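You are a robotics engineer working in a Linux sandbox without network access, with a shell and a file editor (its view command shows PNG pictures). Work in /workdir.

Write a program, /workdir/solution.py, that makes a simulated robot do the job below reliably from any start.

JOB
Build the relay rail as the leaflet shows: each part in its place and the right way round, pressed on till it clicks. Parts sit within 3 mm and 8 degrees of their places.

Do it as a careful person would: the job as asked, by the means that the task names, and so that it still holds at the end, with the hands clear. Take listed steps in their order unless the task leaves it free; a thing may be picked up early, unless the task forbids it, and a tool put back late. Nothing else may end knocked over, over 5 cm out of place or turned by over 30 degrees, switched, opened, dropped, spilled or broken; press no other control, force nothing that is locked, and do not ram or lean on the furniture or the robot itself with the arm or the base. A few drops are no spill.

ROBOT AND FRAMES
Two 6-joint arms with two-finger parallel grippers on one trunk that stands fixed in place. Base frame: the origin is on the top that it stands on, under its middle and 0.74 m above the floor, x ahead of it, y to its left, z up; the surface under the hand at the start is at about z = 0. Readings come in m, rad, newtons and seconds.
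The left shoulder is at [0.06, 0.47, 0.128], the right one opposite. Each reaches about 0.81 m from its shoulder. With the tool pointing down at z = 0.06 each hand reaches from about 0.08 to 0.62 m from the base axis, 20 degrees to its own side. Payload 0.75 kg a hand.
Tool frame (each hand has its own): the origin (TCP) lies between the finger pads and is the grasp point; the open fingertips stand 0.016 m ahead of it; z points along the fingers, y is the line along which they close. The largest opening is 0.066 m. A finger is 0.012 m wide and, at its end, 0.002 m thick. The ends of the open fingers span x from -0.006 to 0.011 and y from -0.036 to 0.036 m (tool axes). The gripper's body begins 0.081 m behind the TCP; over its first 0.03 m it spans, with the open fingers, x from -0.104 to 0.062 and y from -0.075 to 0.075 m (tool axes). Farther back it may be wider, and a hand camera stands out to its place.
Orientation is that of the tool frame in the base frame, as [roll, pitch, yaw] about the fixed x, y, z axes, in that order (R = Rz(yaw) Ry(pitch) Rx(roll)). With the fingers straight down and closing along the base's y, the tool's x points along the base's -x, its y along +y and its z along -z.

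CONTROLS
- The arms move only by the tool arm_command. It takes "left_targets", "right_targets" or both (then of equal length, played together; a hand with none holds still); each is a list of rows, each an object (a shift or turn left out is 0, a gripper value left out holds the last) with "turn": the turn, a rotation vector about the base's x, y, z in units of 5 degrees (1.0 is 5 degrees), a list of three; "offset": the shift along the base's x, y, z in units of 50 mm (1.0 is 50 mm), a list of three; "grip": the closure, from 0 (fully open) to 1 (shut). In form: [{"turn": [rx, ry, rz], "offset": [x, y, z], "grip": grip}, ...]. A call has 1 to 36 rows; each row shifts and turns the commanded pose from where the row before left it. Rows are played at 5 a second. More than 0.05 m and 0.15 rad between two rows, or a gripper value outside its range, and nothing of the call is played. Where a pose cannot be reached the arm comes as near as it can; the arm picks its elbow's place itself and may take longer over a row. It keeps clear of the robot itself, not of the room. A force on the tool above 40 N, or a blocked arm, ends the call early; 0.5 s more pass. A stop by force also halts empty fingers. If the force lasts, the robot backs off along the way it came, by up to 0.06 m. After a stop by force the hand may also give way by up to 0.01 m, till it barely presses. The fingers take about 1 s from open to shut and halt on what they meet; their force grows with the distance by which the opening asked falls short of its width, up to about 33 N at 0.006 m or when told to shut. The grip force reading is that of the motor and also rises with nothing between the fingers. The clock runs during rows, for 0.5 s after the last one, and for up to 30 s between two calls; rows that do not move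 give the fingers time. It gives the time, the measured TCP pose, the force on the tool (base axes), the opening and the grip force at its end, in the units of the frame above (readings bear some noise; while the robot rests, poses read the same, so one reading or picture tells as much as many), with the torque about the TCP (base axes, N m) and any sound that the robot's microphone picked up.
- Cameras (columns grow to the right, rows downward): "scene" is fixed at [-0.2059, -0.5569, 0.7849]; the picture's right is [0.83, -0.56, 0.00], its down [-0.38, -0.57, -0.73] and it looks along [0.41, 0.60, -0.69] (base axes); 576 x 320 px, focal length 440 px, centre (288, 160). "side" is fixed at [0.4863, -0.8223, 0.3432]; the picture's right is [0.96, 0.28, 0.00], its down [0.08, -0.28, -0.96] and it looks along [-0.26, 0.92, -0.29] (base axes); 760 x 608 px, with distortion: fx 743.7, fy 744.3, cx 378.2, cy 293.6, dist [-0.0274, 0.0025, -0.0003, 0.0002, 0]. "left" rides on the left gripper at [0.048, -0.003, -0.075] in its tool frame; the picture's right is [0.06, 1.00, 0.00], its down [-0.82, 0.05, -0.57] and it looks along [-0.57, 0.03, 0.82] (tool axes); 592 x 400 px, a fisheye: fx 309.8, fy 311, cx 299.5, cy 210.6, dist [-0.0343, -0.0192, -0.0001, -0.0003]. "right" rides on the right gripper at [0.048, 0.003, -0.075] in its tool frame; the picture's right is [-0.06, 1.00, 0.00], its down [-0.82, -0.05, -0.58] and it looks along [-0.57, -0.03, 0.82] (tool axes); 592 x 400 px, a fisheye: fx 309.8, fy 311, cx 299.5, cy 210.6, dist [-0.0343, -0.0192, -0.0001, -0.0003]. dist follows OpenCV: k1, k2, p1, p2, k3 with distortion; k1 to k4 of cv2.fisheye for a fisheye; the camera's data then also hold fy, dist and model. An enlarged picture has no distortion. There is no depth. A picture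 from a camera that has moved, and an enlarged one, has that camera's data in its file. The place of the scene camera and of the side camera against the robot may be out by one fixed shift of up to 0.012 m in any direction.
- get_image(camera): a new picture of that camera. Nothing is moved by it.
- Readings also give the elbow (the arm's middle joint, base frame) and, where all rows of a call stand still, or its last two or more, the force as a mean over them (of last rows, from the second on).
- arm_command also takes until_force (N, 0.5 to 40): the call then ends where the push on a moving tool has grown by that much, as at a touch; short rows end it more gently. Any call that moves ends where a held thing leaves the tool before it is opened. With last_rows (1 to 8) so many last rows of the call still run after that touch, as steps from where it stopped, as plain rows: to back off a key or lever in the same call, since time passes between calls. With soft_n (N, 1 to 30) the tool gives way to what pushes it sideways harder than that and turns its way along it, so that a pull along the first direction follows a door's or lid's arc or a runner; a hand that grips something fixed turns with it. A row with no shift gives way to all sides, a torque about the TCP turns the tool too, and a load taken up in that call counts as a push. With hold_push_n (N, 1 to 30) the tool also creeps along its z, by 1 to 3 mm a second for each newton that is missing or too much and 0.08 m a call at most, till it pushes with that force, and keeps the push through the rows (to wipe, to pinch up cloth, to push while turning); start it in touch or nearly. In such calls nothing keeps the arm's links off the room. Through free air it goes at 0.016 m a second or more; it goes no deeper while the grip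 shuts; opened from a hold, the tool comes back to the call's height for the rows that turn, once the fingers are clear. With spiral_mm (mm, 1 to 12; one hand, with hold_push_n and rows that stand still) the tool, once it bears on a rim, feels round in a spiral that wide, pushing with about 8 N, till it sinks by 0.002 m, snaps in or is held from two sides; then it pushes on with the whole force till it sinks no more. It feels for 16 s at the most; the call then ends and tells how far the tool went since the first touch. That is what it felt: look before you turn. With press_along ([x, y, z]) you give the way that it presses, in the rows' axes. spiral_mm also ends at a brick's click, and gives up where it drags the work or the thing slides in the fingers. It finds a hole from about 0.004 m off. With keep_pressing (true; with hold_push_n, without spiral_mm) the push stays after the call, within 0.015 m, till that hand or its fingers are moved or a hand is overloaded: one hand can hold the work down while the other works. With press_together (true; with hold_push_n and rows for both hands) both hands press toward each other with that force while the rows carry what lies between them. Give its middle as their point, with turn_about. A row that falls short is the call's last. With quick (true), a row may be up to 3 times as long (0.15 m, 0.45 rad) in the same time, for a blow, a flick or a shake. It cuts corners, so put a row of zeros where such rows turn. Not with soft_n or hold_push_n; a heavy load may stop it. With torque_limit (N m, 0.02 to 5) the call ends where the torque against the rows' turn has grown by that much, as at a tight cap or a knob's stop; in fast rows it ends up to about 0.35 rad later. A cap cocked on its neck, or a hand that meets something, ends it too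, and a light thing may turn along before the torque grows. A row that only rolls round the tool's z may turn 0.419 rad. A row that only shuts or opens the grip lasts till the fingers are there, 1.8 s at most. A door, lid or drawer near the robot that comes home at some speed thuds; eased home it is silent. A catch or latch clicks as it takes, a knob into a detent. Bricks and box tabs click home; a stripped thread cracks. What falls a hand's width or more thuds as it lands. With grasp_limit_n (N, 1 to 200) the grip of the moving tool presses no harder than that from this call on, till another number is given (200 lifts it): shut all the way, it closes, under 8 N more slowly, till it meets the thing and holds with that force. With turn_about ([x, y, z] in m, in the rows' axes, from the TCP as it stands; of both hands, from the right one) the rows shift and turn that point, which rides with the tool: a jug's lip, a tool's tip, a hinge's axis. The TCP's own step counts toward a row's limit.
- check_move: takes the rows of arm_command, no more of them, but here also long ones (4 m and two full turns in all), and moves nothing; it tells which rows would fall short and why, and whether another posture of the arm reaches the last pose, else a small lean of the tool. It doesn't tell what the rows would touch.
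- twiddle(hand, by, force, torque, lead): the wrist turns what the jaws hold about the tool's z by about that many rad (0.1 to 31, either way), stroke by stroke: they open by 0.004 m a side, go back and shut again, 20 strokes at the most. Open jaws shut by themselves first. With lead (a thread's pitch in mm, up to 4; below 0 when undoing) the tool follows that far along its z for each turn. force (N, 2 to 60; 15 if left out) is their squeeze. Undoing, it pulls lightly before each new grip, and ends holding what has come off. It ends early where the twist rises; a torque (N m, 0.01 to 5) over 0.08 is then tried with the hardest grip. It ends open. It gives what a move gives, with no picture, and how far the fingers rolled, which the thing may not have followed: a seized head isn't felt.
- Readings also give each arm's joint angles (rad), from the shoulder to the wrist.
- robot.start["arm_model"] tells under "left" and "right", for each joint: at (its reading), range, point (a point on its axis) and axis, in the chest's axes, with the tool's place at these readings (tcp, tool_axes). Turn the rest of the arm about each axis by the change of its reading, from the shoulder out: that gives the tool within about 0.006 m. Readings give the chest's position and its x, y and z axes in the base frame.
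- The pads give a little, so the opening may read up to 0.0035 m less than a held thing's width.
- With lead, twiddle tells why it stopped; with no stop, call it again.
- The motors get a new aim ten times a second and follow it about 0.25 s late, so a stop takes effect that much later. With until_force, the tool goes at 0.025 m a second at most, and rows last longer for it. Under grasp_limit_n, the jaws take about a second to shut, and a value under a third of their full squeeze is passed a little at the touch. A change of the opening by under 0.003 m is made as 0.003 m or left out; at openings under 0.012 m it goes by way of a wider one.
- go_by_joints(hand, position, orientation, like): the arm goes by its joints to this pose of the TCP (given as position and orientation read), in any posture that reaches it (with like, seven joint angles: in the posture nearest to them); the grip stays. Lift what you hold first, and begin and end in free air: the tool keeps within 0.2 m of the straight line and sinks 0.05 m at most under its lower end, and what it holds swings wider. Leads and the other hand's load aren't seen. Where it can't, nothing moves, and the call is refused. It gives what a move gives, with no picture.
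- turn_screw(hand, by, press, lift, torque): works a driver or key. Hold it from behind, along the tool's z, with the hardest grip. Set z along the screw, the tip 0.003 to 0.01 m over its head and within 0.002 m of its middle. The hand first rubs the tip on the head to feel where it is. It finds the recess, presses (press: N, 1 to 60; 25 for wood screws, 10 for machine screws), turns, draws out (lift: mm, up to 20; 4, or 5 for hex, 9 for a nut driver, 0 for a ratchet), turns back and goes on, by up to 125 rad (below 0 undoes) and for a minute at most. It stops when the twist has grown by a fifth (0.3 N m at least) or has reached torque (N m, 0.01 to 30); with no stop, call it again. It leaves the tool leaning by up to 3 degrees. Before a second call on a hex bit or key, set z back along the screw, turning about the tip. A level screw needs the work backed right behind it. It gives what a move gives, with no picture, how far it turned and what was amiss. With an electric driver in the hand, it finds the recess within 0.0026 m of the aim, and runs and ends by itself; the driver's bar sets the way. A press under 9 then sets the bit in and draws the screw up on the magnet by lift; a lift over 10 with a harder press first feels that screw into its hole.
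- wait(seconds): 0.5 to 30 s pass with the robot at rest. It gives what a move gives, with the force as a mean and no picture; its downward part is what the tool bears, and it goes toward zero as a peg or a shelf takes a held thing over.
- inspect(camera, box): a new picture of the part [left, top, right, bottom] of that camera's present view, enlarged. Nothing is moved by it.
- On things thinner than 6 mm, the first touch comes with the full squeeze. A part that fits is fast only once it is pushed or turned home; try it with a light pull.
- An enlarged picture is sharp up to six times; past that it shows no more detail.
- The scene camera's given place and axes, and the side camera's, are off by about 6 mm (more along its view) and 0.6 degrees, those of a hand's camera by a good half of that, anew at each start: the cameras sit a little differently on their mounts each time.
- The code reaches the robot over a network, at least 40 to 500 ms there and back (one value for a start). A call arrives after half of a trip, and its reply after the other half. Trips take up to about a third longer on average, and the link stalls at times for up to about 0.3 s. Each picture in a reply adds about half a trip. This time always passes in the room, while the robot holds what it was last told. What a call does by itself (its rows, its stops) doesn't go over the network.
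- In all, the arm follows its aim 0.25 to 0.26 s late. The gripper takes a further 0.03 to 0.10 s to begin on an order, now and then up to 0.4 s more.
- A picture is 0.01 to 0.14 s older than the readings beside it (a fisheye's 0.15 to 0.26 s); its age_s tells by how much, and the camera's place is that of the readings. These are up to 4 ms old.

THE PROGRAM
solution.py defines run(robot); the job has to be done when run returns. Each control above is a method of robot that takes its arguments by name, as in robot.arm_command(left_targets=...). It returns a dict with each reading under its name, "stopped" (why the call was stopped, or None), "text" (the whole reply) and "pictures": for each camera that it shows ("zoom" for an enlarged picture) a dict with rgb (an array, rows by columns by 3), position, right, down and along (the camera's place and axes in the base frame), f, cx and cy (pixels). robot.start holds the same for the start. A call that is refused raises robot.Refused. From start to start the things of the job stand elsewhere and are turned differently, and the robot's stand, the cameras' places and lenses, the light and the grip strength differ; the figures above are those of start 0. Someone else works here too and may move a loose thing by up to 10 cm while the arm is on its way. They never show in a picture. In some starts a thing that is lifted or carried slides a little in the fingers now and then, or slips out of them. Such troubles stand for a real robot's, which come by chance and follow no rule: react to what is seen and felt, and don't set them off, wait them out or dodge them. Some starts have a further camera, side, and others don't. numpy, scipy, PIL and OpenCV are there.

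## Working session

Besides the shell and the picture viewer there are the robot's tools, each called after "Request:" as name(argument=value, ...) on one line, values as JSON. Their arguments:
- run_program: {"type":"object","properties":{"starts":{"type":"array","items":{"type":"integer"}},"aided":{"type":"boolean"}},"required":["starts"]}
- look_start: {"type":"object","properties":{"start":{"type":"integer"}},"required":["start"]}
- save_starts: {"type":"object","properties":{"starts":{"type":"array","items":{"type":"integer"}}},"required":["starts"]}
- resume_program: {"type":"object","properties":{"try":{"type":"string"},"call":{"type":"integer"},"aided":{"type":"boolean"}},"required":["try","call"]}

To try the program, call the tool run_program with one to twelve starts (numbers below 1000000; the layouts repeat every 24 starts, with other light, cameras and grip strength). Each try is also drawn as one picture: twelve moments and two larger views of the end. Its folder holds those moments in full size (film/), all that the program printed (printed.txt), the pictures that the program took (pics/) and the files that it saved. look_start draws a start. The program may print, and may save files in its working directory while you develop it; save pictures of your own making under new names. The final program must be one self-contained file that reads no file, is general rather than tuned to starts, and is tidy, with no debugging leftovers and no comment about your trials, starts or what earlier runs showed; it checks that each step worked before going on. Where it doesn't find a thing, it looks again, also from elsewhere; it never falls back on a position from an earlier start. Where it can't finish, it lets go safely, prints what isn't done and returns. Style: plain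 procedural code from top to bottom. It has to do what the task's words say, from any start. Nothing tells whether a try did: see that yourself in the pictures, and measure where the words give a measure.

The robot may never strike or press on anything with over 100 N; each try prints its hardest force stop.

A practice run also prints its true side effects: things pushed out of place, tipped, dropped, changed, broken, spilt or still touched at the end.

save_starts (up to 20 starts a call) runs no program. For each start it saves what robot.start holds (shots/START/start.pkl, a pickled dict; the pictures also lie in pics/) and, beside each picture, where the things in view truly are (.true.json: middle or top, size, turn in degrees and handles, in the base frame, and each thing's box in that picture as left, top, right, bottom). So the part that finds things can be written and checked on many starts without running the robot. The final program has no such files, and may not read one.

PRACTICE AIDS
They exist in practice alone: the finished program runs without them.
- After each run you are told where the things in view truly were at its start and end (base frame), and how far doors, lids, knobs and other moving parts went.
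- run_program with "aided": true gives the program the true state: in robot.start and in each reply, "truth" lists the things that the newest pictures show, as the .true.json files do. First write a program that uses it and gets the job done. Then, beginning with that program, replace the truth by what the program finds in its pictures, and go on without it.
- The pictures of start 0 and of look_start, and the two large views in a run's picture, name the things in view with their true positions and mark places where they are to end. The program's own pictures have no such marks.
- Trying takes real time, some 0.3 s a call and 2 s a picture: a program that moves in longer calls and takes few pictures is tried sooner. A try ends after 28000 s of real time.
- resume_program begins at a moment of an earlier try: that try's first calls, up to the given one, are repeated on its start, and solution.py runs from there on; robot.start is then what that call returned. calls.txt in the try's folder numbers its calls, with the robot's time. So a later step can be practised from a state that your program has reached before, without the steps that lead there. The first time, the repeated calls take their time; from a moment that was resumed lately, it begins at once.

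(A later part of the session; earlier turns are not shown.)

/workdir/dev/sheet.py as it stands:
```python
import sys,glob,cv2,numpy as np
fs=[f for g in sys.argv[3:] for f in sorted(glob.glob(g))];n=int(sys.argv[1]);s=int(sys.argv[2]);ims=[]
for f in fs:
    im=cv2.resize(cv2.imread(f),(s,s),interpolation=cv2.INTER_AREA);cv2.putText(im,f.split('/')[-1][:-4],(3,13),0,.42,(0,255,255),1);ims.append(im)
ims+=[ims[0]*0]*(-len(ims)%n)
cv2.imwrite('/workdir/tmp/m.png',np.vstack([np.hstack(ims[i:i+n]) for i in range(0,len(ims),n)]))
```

Request:
run_program(starts=[162,163,164,165,166,167,174], aided=false)

```text
start 162: the program ran to its end; ended at 2254 s after 1230 calls; force stops 0; side effects: none; picture: runs/035_start162/film.png
truly, at the start (base frame, m): end stop middle [0.242, 0.306, 0.021], turned -121.0 degrees; earth terminal middle [0.12, 0.174, 0.008], turned 99.0 degrees; neutral terminal middle [0.241, 0.469, 0.008], turned -146.0 degrees; line terminal middle [0.348, 0.153, 0.028], turned 20.0 degrees; line terminal middle [0.238, 0.231, 0.008], turned -109.0 degrees; fuse terminal middle [0.144, 0.294, 0.009], turned 7.0 degrees; rail power supply middle [0.396, -0.255, 0.018], turned 110.0 degrees; rail socket middle [0.312, -0.353, 0.016], turned -87.0 degrees; rail socket middle [0.18, -0.224, 0.016], turned -5.0 degrees; rail socket middle [0.136, -0.349, 0.01], turned 58.0 degrees; end stop middle [0.322, 0.264, 0.021], turned -85.0 degrees; terminal bridge middle [0.329, 0.217, 0.005], turned -164.0 degrees; fuse carrier middle [0.398, 0.286, 0.008], turned -174.0 degrees; lamp module middle [0.246, -0.026, 0.013], turned 9.0 degrees; lamp module middle [0.488, 0.284, 0.005], turned -44.0 degrees; lamp module middle [0.376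, 0.227, 0.005], turned 164.0 degrees
truly, at the end (base frame, m): end stop middle [0.275, 0.124, 0.032], turned 90.0 degrees; earth terminal middle [0.275, 0.111, 0.039], turned 90.0 degrees; neutral terminal middle [0.275, 0.095, 0.039], turned -90.0 degrees; line terminal middle [0.275, 0.062, 0.039], turned 90.0 degrees; line terminal middle [0.275, 0.078, 0.039], turned -90.0 degrees; fuse terminal middle [0.275, 0.044, 0.034], turned -90.0 degrees; rail power supply middle [0.275, 0.009, 0.041], turned -90.0 degrees; rail socket middle [0.275, -0.036, 0.027], turned -90.0 degrees; rail socket middle [0.275, -0.077, 0.027], turned -89.0 degrees; rail socket middle [0.275, -0.109, 0.027], turned -90.0 degrees; end stop middle [0.275, -0.124, 0.032], turned -90.0 degrees; terminal bridge middle [0.275, 0.07, 0.069], turned 90.0 degrees; fuse carrier middle [0.275, 0.044, 0.064], turned 90.0 degrees; lamp module middle [0.255, -0.036, 0.049], turned 89.0 degrees; lamp module middle [0.256, -0.077, 0.049], turned 89.0 degrees; lamp module middle [0.256, -0.108, 0.049], turned 90.0 degrees
The line terminal has slipped out of the fingers; it will be looked for.
The clear relay has slipped out of the fingers; it will be looked for.
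All parts are mounted.

start 163: the program ran to its end; ended at 2150 s after 1203 calls; force stops 0; side effects: none; picture: runs/035_start163/film.png
truly, at the start (base frame, m): end stop middle [0.271, 0.45, 0.021], turned -93.0 degrees; earth terminal middle [0.446, 0.437, 0.008], turned 173.0 degrees; neutral terminal middle [0.437, 0.541, 0.008], turned 174.0 degrees; line terminal middle [0.135, 0.266, 0.008], turned 66.0 degrees; line terminal middle [0.34, 0.329, 0.008], turned -11.0 degrees; fuse terminal middle [0.269, 0.555, 0.009], turned 82.0 degrees; rail power supply middle [0.179, 0.075, 0.018], turned -172.0 degrees; rail socket middle [0.397, -0.235, 0.016], turned 44.0 degrees; rail socket middle [0.232, -0.148, 0.016], turned -6.0 degrees; rail socket middle [0.107, -0.026, 0.01], turned -56.0 degrees; end stop middle [0.277, 0.483, 0.021], turned -87.0 degrees; terminal bridge middle [0.148, 0.362, 0.005], turned -52.0 degrees; fuse carrier middle [0.347, 0.533, 0.008], turned 101.0 degrees; lamp module middle [0.277, -0.016, 0.014], turned -162.0 degrees; lamp module middle [0.347, 0.132, 0.009], turned -146.0 degrees; lamp module middle [0.431, 0.352, 0.005], turned 72.0 degrees
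truly, at the end (base frame, m): end stop middle [0.275, -0.024, 0.032], turned -90.0 degrees; earth terminal middle [0.275, 0.211, 0.039], turned -90.0 degrees; neutral terminal middle [0.275, 0.194, 0.039], turned -90.0 degrees; line terminal middle [0.275, 0.162, 0.039], turned -90.0 degrees; line terminal middle [0.275, 0.178, 0.039], turned -90.0 degrees; fuse terminal middle [0.275, 0.144, 0.034], turned -90.0 degrees; rail power supply middle [0.275, 0.109, 0.041], turned -90.0 degrees; rail socket middle [0.275, 0.064, 0.027], turned -90.0 degrees; rail socket middle [0.275, 0.023, 0.027], turned -90.0 degrees; rail socket middle [0.275, -0.009, 0.027], turned -90.0 degrees; end stop middle [0.275, 0.224, 0.032], turned -90.0 degrees; terminal bridge middle [0.275, 0.17, 0.069], turned 90.0 degrees; fuse carrier middle [0.275, 0.144, 0.065], turned 90.0 degrees; lamp module middle [0.255, 0.064, 0.049], turned 89.0 degrees; lamp module middle [0.256, 0.023, 0.049], turned 90.0 degrees; lamp module middle [0.255, -0.009, 0.049], turned 90.0 degrees
All parts are mounted.

start 164: the program ran to its end; ended at 2212 s after 1229 calls; force stops 0; side effects: none; picture: runs/035_start164/film.png
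truly, at the start (base frame, m): end stop middle [0.209, 0.324, 0.021], turned -119.0 degrees; earth terminal middle [0.24, 0.447, 0.008], turned -170.0 degrees; neutral terminal middle [0.501, 0.385, 0.008], turned 155.0 degrees; line terminal middle [0.139, 0.127, 0.008], turned -174.0 degrees; line terminal middle [0.065, 0.256, 0.008], turned -151.0 degrees; fuse terminal middle [0.216, 0.233, 0.009], turned 10.0 degrees; rail power supply middle [0.126, -0.137, 0.018], turned 89.0 degrees; rail socket middle [0.412, -0.244, 0.016], turned -100.0 degrees; rail socket middle [0.152, -0.229, 0.016], turned 111.0 degrees; rail socket middle [0.14, -0.022, 0.01], turned -17.0 degrees; end stop middle [0.281, 0.333, 0.021], turned -93.0 degrees; terminal bridge middle [0.362, 0.21, 0.005], turned 64.0 degrees; fuse carrier middle [0.407, 0.316, 0.008], turned -101.0 degrees; lamp module middle [0.198, 0.048, 0.005], turned -164.0 degrees; lamp module middle [0.346, 0.316, 0.005], turned -8.0 degrees; lamp module middle [0.232, 0.094, 0.013], turned 119.0 degrees
truly, at the end (base frame, m): end stop middle [0.275, -0.124, 0.032], turned -90.0 degrees; earth terminal middle [0.275, 0.111, 0.039], turned 90.0 degrees; neutral terminal middle [0.275, 0.094, 0.039], turned -90.0 degrees; line terminal middle [0.275, 0.078, 0.039], turned 90.0 degrees; line terminal middle [0.275, 0.062, 0.039], turned -90.0 degrees; fuse terminal middle [0.275, 0.044, 0.034], turned -90.0 degrees; rail power supply middle [0.275, 0.009, 0.041], turned -90.0 degrees; rail socket middle [0.275, -0.036, 0.027], turned -90.0 degrees; rail socket middle [0.275, -0.077, 0.027], turned -90.0 degrees; rail socket middle [0.275, -0.109, 0.027], turned -90.0 degrees; end stop middle [0.275, 0.124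, 0.032], turned -90.0 degrees; terminal bridge middle [0.275, 0.07, 0.069], turned 89.0 degrees; fuse carrier middle [0.275, 0.044, 0.064], turned 90.0 degrees; lamp module middle [0.256, -0.036, 0.049], turned 90.0 degrees; lamp module middle [0.256, -0.077, 0.05], turned 90.0 degrees; lamp module middle [0.256, -0.108, 0.049], turned 90.0 degrees
All parts are mounted.

start 165: the program ran to its end; ended at 1945 s after 1128 calls; force stops 0; side effects: none; picture: runs/035_start165/film.png
truly, at the start (base frame, m): end stop middle [0.164, 0.384, 0.021], turned -80.0 degrees; earth terminal middle [0.095, 0.146, 0.008], turned 149.0 degrees; neutral terminal middle [0.325, 0.349, 0.008], turned 177.0 degrees; line terminal middle [0.071, 0.318, 0.008], turned -111.0 degrees; line terminal middle [0.185, 0.279, 0.008], turned 136.0 degrees; fuse terminal middle [0.279, 0.278, 0.009], turned -96.0 degrees; rail power supply middle [0.105, -0.013, 0.018], turned -27.0 degrees; rail socket middle [0.308, -0.211, 0.016], turned -38.0 degrees; rail socket middle [0.225, -0.132, 0.016], turned 167.0 degrees; rail socket middle [0.131, -0.143, 0.01], turned 3.0 degrees; end stop middle [0.259, 0.428, 0.021], turned -119.0 degrees; terminal bridge middle [0.458, 0.45, 0.005], turned 170.0 degrees; fuse carrier middle [0.359, 0.439, 0.008], turned 45.0 degrees; lamp module middle [0.168, 0.073, 0.005], turned 164.0 degrees; lamp module middle [0.44, -0.123, 0.005], turned 163.0 degrees; lamp module middle [0.302, -0.106, 0.005], turned -61.0 degrees
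truly, at the end (base frame, m): end stop middle [0.275, -0.024, 0.032], turned 90.0 degrees; earth terminal middle [0.275, 0.211, 0.039], turned -90.0 degrees; neutral terminal middle [0.275, 0.194, 0.039], turned -90.0 degrees; line terminal middle [0.275, 0.162, 0.039], turned 90.0 degrees; line terminal middle [0.275, 0.178, 0.039], turned -90.0 degrees; fuse terminal middle [0.275, 0.144, 0.034], turned -90.0 degrees; rail power supply middle [0.275, 0.109, 0.041], turned -90.0 degrees; rail socket middle [0.275, 0.064, 0.027], turned -90.0 degrees; rail socket middle [0.275, 0.023, 0.027], turned -90.0 degrees; rail socket middle [0.275, -0.009, 0.027], turned -90.0 degrees; end stop middle [0.275, 0.224, 0.032], turned -90.0 degrees; terminal bridge middle [0.275, 0.17, 0.069], turned -90.0 degrees; fuse carrier middle [0.275, 0.144, 0.064], turned 90.0 degrees; lamp module middle [0.255, 0.064, 0.049], turned 90.0 degrees; lamp module middle [0.256, 0.023, 0.049], turned 90.0 degrees; lamp module middle [0.256, -0.009, 0.049], turned 90.0 degrees
All parts are mounted.

start 166: the program ran to its end; ended at 2126 s after 1248 calls; force stops 1, the hardest at 59 N; side effects: none; picture: runs/035_start166/film.png
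truly, at the start (base frame, m): end stop middle [0.202, 0.404, 0.021], turned -108.0 degrees; earth terminal middle [0.197, 0.551, 0.008], turned 51.0 degrees; neutral terminal middle [0.318, 0.525, 0.008], turned -179.0 degrees; line terminal middle [0.15, 0.323, 0.008], turned -74.0 degrees; line terminal middle [0.349, 0.324, 0.008], turned 31.0 degrees; fuse terminal middle [0.137, 0.172, 0.009], turned 7.0 degrees; rail power supply middle [0.46, -0.245, 0.018], turned -72.0 degrees; rail socket middle [0.114, 0.073, 0.016], turned -142.0 degrees; rail socket middle [0.187, -0.221, 0.016], turned -163.0 degrees; rail socket middle [0.277, -0.16, 0.01], turned 106.0 degrees; end stop middle [0.437, 0.39, 0.021], turned -65.0 degrees; terminal bridge middle [0.337, 0.09, 0.012], turned 80.0 degrees; fuse carrier middle [0.368, -0.138, 0.008], turned 11.0 degrees; lamp module middle [0.239, 0.212, 0.013], turned 61.0 degrees; lamp module middle [0.243, 0.162, 0.013], turned 177.0 degrees; lamp module middle [0.454, -0.038, 0.005], turned -85.0 degrees
truly, at the end (base frame, m): end stop middle [0.275, 0.224, 0.032], turned -90.0 degrees; earth terminal middle [0.275, 0.211, 0.039], turned -90.0 degrees; neutral terminal middle [0.275, 0.195, 0.039], turned -90.0 degrees; line terminal middle [0.275, 0.178, 0.039], turned -90.0 degrees; line terminal middle [0.275, 0.162, 0.039], turned -90.0 degrees; fuse terminal middle [0.275, 0.144, 0.034], turned -90.0 degrees; rail power supply middle [0.275, 0.109, 0.041], turned -90.0 degrees; rail socket middle [0.275, 0.064, 0.027], turned -90.0 degrees; rail socket middle [0.275, 0.023, 0.027], turned -90.0 degrees; rail socket middle [0.275, -0.009, 0.027], turned -91.0 degrees; end stop middle [0.275, -0.024, 0.032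], turned 90.0 degrees; terminal bridge middle [0.275, 0.17, 0.069], turned 90.0 degrees; fuse carrier middle [0.275, 0.144, 0.064], turned -90.0 degrees; lamp module middle [0.255, 0.064, 0.049], turned 89.0 degrees; lamp module middle [0.255, 0.024, 0.049], turned 90.0 degrees; lamp module middle [0.256, -0.009, 0.049], turned 89.0 degrees
All parts are mounted.

start 167: the program ran to its end; ended at 2518 s after 1172 calls; force stops 0; side effects: none; picture: runs/035_start167/film.png
truly, at the start (base frame, m): end stop middle [0.287, 0.383, 0.021], turned -65.0 degrees; earth terminal middle [0.452, 0.495, 0.008], turned -146.0 degrees; neutral terminal middle [0.117, 0.317, 0.008], turned 132.0 degrees; line terminal middle [0.222, 0.5, 0.008], turned -4.0 degrees; line terminal middle [0.437, 0.371, 0.008], turned 29.0 degrees; fuse terminal middle [0.353, 0.574, 0.009], turned -165.0 degrees; rail power supply middle [0.31, -0.14, 0.018], turned -102.0 degrees; rail socket middle [0.469, -0.227, 0.016], turned 132.0 degrees; rail socket middle [0.133, -0.297, 0.016], turned -79.0 degrees; rail socket middle [0.156, -0.134, 0.01], turned -157.0 degrees; end stop middle [0.318, 0.33, 0.021], turned -68.0 degrees; terminal bridge middle [0.193, 0.364, 0.005], turned 68.0 degrees; fuse carrier middle [0.36, 0.166, 0.008], turned 9.0 degrees; lamp module middle [0.371, 0.338, 0.005], turned 177.0 degrees; lamp module middle [0.189, 0.159, 0.005], turned 38.0 degrees; lamp module middle [0.275, 0.001, 0.014], turned 164.0 degrees
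truly, at the end (base frame, m): end stop middle [0.275, 0.224, 0.032], turned -90.0 degrees; earth terminal middle [0.275, 0.211, 0.039], turned -90.0 degrees; neutral terminal middle [0.275, 0.195, 0.039], turned -90.0 degrees; line terminal middle [0.275, 0.178, 0.039], turned -90.0 degrees; line terminal middle [0.275, 0.162, 0.039], turned -90.0 degrees; fuse terminal middle [0.275, 0.144, 0.034], turned -90.0 degrees; rail power supply middle [0.275, 0.109, 0.041], turned -89.0 degrees; rail socket middle [0.275, 0.064, 0.027], turned -90.0 degrees; rail socket middle [0.275, 0.023, 0.027], turned -90.0 degrees; rail socket middle [0.275, -0.009, 0.027], turned -90.0 degrees; end stop middle [0.275, -0.024, 0.032], turned -90.0 degrees; terminal bridge middle [0.275, 0.17, 0.069], turned 90.0 degrees; fuse carrier middle [0.275, 0.144, 0.065], turned 90.0 degrees; lamp module middle [0.255, 0.064, 0.049], turned 90.0 degrees; lamp module middle [0.255, 0.023, 0.049], turned 90.0 degrees; lamp module middle [0.256, -0.009, 0.049], turned 90.0 degrees
The white relay has slipped out of the fingers; it will be looked for.
All parts are mounted.

start 174: the program ran to its end; ended at 2420 s after 1274 calls; force stops 0; side effects: none; picture: runs/035_start174/film.png
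truly, at the start (base frame, m): end stop middle [0.187, 0.224, 0.021], turned -124.0 degrees; earth terminal middle [0.32, 0.458, 0.008], turned -122.0 degrees; neutral terminal middle [0.295, 0.188, 0.008], turned -113.0 degrees; line terminal middle [0.119, -0.028, 0.008], turned 120.0 degrees; line terminal middle [0.211, 0.397, 0.008], turned 115.0 degrees; fuse terminal middle [0.466, 0.277, 0.009], turned -19.0 degrees; rail power supply middle [0.092, -0.223, 0.018], turned -177.0 degrees; rail socket middle [0.332, -0.211, 0.016], turned -98.0 degrees; rail socket middle [0.312, -0.299, 0.016], turned -162.0 degrees; rail socket middle [0.535, -0.354, 0.01], turned -62.0 degrees; end stop middle [0.386, 0.33, 0.021], turned -108.0 degrees; terminal bridge middle [0.277, 0.295, 0.005], turned -132.0 degrees; fuse carrier middle [0.336, 0.279, 0.008], turned 177.0 degrees; lamp module middle [0.221, -0.118, 0.013], turned 0.0 degrees; lamp module middle [0.234, 0.06, 0.013], turned -148.0 degrees; lamp module middle [0.102, 0.295, 0.005], turned 127.0 degrees
truly, at the end (base frame, m): end stop middle [0.275, -0.124, 0.032], turned -90.0 degrees; earth terminal middle [0.275, 0.111, 0.039], turned 91.0 degrees; neutral terminal middle [0.275, 0.094, 0.039], turned -89.0 degrees; line terminal middle [0.275, 0.062, 0.039], turned -90.0 degrees; line terminal middle [0.275, 0.078, 0.039], turned -90.0 degrees; fuse terminal middle [0.275, 0.044, 0.034], turned -90.0 degrees; rail power supply middle [0.275, 0.009, 0.041], turned -90.0 degrees; rail socket middle [0.275, -0.036, 0.027], turned -90.0 degrees; rail socket middle [0.275, -0.077, 0.027], turned -90.0 degrees; rail socket middle [0.275, -0.109, 0.027], turned -90.0 degrees; end stop middle [0.275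, 0.124, 0.032], turned 91.0 degrees; terminal bridge middle [0.275, 0.07, 0.069], turned 90.0 degrees; fuse carrier middle [0.275, 0.044, 0.065], turned 90.0 degrees; lamp module middle [0.256, -0.036, 0.049], turned 90.0 degrees; lamp module middle [0.256, -0.077, 0.049], turned 90.0 degrees; lamp module middle [0.256, -0.108, 0.049], turned 90.0 degrees
All parts are mounted.
```

```bash
cd /workdir && cmp solution.py tmp/final_035.py && echo same; wc -l solution.py; ls runs 2>/dev/null | tail -10; ls
```

```text
same
2098 solution.py
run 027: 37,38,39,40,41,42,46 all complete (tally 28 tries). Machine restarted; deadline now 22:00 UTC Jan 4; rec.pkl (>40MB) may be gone
run 028 = tmp/src_028 (+ tmp/x_leaf.py saves z_leaf/z_rail.png); tilted approach
run 028: 44,45,47,56,58,63,115 all complete (tally 35 tries); 63 had a 40 N force stop
[ctx7] run 029 = tmp/src_029: grip before hover, foot term, per-round try/except, tidy
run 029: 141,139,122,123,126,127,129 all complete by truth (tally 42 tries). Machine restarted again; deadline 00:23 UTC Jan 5
run 030 = tmp/src_030 (grasps keep tips further off shoulders); leaflets checked in layouts 0-10,15,19,20,21,23
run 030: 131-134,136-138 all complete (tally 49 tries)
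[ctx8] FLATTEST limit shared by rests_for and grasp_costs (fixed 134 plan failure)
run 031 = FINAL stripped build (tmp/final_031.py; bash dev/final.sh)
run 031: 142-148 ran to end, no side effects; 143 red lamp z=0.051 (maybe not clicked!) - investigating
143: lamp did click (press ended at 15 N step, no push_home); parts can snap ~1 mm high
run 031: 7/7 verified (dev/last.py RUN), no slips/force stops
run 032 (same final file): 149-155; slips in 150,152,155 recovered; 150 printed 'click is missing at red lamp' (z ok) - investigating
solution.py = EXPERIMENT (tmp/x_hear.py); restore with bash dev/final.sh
034_start159
034_start160
034_start161
035_start162
035_start163
035_start164
035_start165
035_start166
035_start167
035_start174
dev
pics
runs
shots
solution.py
src
start0
tmp
```

```bash
cd /workdir && cat dev/last.py; cat dev/seq.py; cat dev/pic.py; python dev/last.py 035
```

```text
import sys,glob,cv2,numpy as np
ims=[]
for d in sorted(glob.glob('/workdir/runs/%s_start*'%sys.argv[1])):
    for f in sorted(glob.glob(d+'/pics/*zoom.png'),key=lambda f:int(f.split('/')[-1].split('_')[0]))[-2:]:
        im=(255*(cv2.resize(cv2.imread(f),(380,380),interpolation=cv2.INTER_AREA)/255)**.65).astype(np.uint8);cv2.putText(im,d.split('start')[-1],(3,16),0,.6,(0,255,255),2);ims.append(im)
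ims+=[ims[0]*0]*(-len(ims)%4)
cv2.imwrite('/workdir/tmp/m.png',np.vstack([np.hstack(ims[i:i+4]) for i in range(0,len(ims),4)]))
import sys
rows=[l.split() for l in open('/workdir/runs/%s/calls.txt'%sys.argv[1])]
out='';last=None
for r in rows:
    if int(r[0])<int(sys.argv[2]): continue
    c={'go_by_joints':'G','arm_command':'.','inspect':'i','check_move':''}[r[3]]
    if c=='G' and last!='G': out+='\n%s '%r[0]
    if c=='i': out+='[%s]'%r[0]
    else: out+=c
    if c in 'Gi' and c: last=c
print(out)
import sys,glob,subprocess
d='/workdir/runs/'+sys.argv[1]
calls=[int(l.split()[0]) for l in open(d+'/calls.txt') if 'inspect' in l]
pics=sorted(glob.glob(d+'/pics/*zoom.png'),key=lambda f:int(f.split('/')[-1].split('_')[0]))
assert len(calls)==len(pics),(len(calls),len(pics))
m=dict(zip(calls,pics))
subprocess.run(['python','/workdir/dev/sheet.py',sys.argv[2],sys.argv[3]]+[m[int(c)] if int(c)>0 else pics[int(c)] for c in sys.argv[4:]])
```

View /workdir/tmp/m.png

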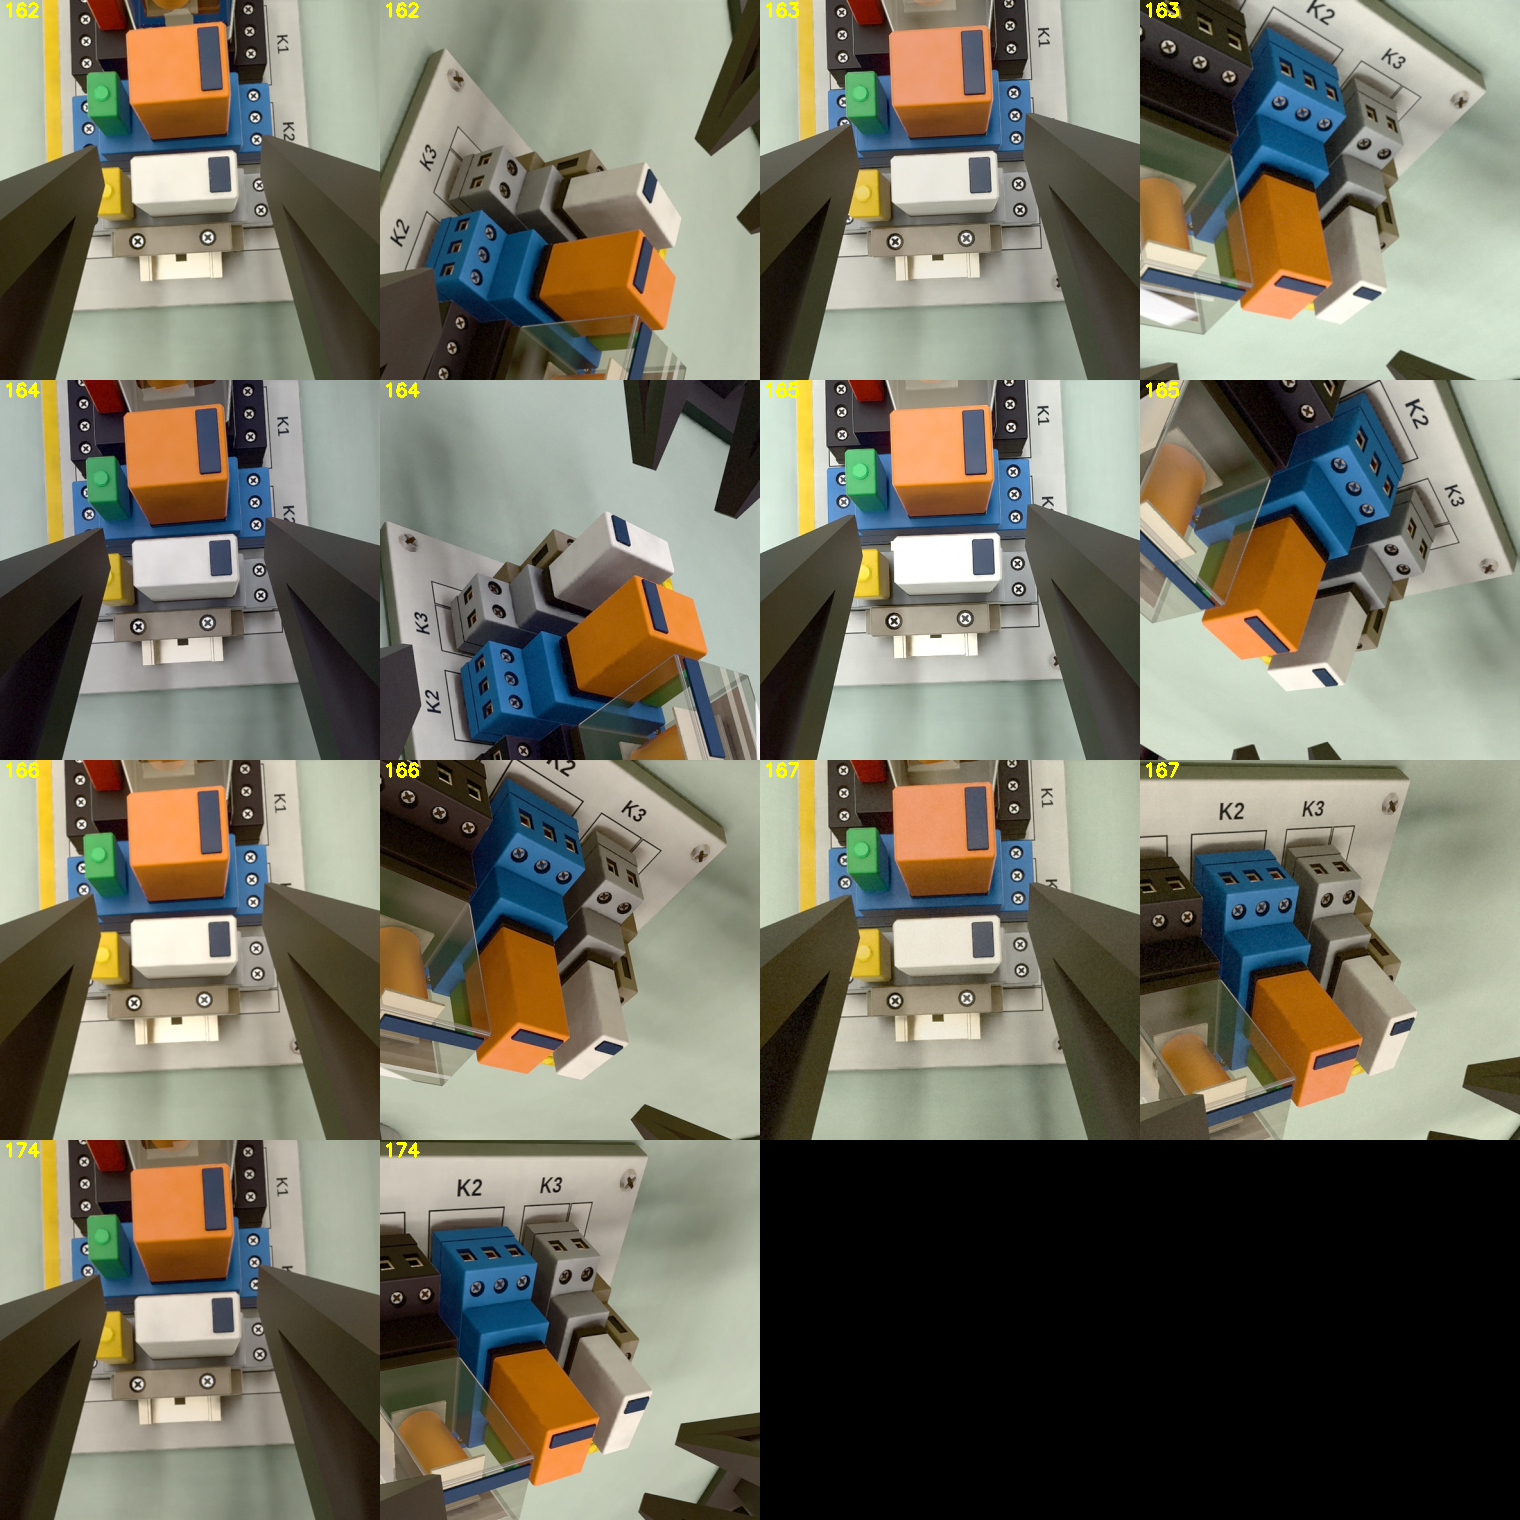

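```bash
cd /workdir && cat runs/035_start166/printed.txt; python dev/seq.py 035_start166 0 | cut -c1-260; head -5 runs/035_start166/calls.txt; grep -i -c stop runs/035_start166/calls.txt
```

```text
All parts are mounted.

1 G.G.[5]..[8].[10]..[13].[15]..[18].[20].[22].[24].[26].[28].[30].[32].[34]..[37]..[40].[42]..[45]..[48].[50].[52].[54].[56].[58].[60].[62]..[65].[67].[69].[71].[73].[75].[77].[79].[81].[83].[85]...[89].[91].[93].[95].[97].[99].[101].[103].[105].[107].[109]
110 G.[112][113].[115][116]..[119]......[126].....
132 G.[134][135].[138][139]..[143]......
155 G.[158][159]...........[171][172]
173 G.G.[178][179].[182][183]..[187]......
199 G.[202].....
208 G.[210][211].[213][214]...[218]......
225 G.[227][228]...........[240][241]
242 G.G.[246][247].[249][250]..[253].......[261].....
269 G.[271][272].[274][275]..[278]......[286].....
296 G.[298][299].[301][302]..[305]......
312 G.[314][315]...............[331][332]
333 G.G.[337][338].[341][342]..[346].......[354][355]..................[374][375]
376 G.G.[380][381].[383][384]...[388]....
393 G.[395][396].[398][399]...[403]...
407 G.[409][410].[412][413].[415][416]...[420].....[426].[428]
429 G.[431][432].[434][435].[437][438]..............[453].[455].[457][458].[460][461].[463][464]
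465 G.[467][468].[470][471].[473][474]..[477]......[484]......[491].[493]
494 G.[496][497].[499][500].[502][503]..[506]......
513 G.[515][516]............[529][530]
531 G.G.[535][536].[538][539]...[543]........[552].....
558 G.[560][561].[563][564]...[569].......
583 G.[585][586]...............[602][603]
604 G.G.[608][609].[611][612]..[615]........[624].....
630 G..G.[635][636].[638][639]..[642]........[651][652]...............[668][669]
670 G.G.[674][675].[677][678]..[682].......[695][696]............[709][710]
711 G.G.[715][716].[718][719]..[722].......[730][731].......[739][740]..............[755][756]
757 G..G.[762][763].[765][766]...[770].......[778][779].................[797][798]
799 G.G.[803][804].[806][807]..[810].......[818][819]..................[838][839]
840 G.G.[844][845].[847][848]..[851].......[859][860]............[873][874]
875 G.G.[879][880].[882][883]..[886].......[894][895]...............[911][912]
913 G.G.[917][918].[920][921]..[924].......[933][934]..............[949][950]
951 G.G.[955][956].[958][959]..[962].......[970][971].............[988][989]
990 G.G.[994][995].[997][998]
999 G.G.[1003][1004].[1006][1007]..[1010]......[1017].....
1023 G.G.[1027][1028].[1030][1031]...[1035]......[1042].....
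1048 G.[1050][1051].[1053][1054].[1056][1057]...[1061]......
1068 G.[1070][1071]..............[1086][1087]
1088 G.G.[1092][1093].[1095][1096]..[1099].......[1107][1108]................[1125][1126]
1127 G.G.[1131][1132].[1134][1135]..[1138]........[1147][1148]................[1165][1166]
1167 G.G.[1171][1172].[1174][1175]..[1178]........[1187].....
1193 G.[1195][1196].[1198][1199]..[1202]......
1209 G.[1211][1212].............[1226][1227].................[1245][1246]..
1 0.9 s go_by_joints
2 3.9 s arm_command
3 4.7 s go_by_joints
4 11.3 s arm_command
5 11.4 s inspect
0
```

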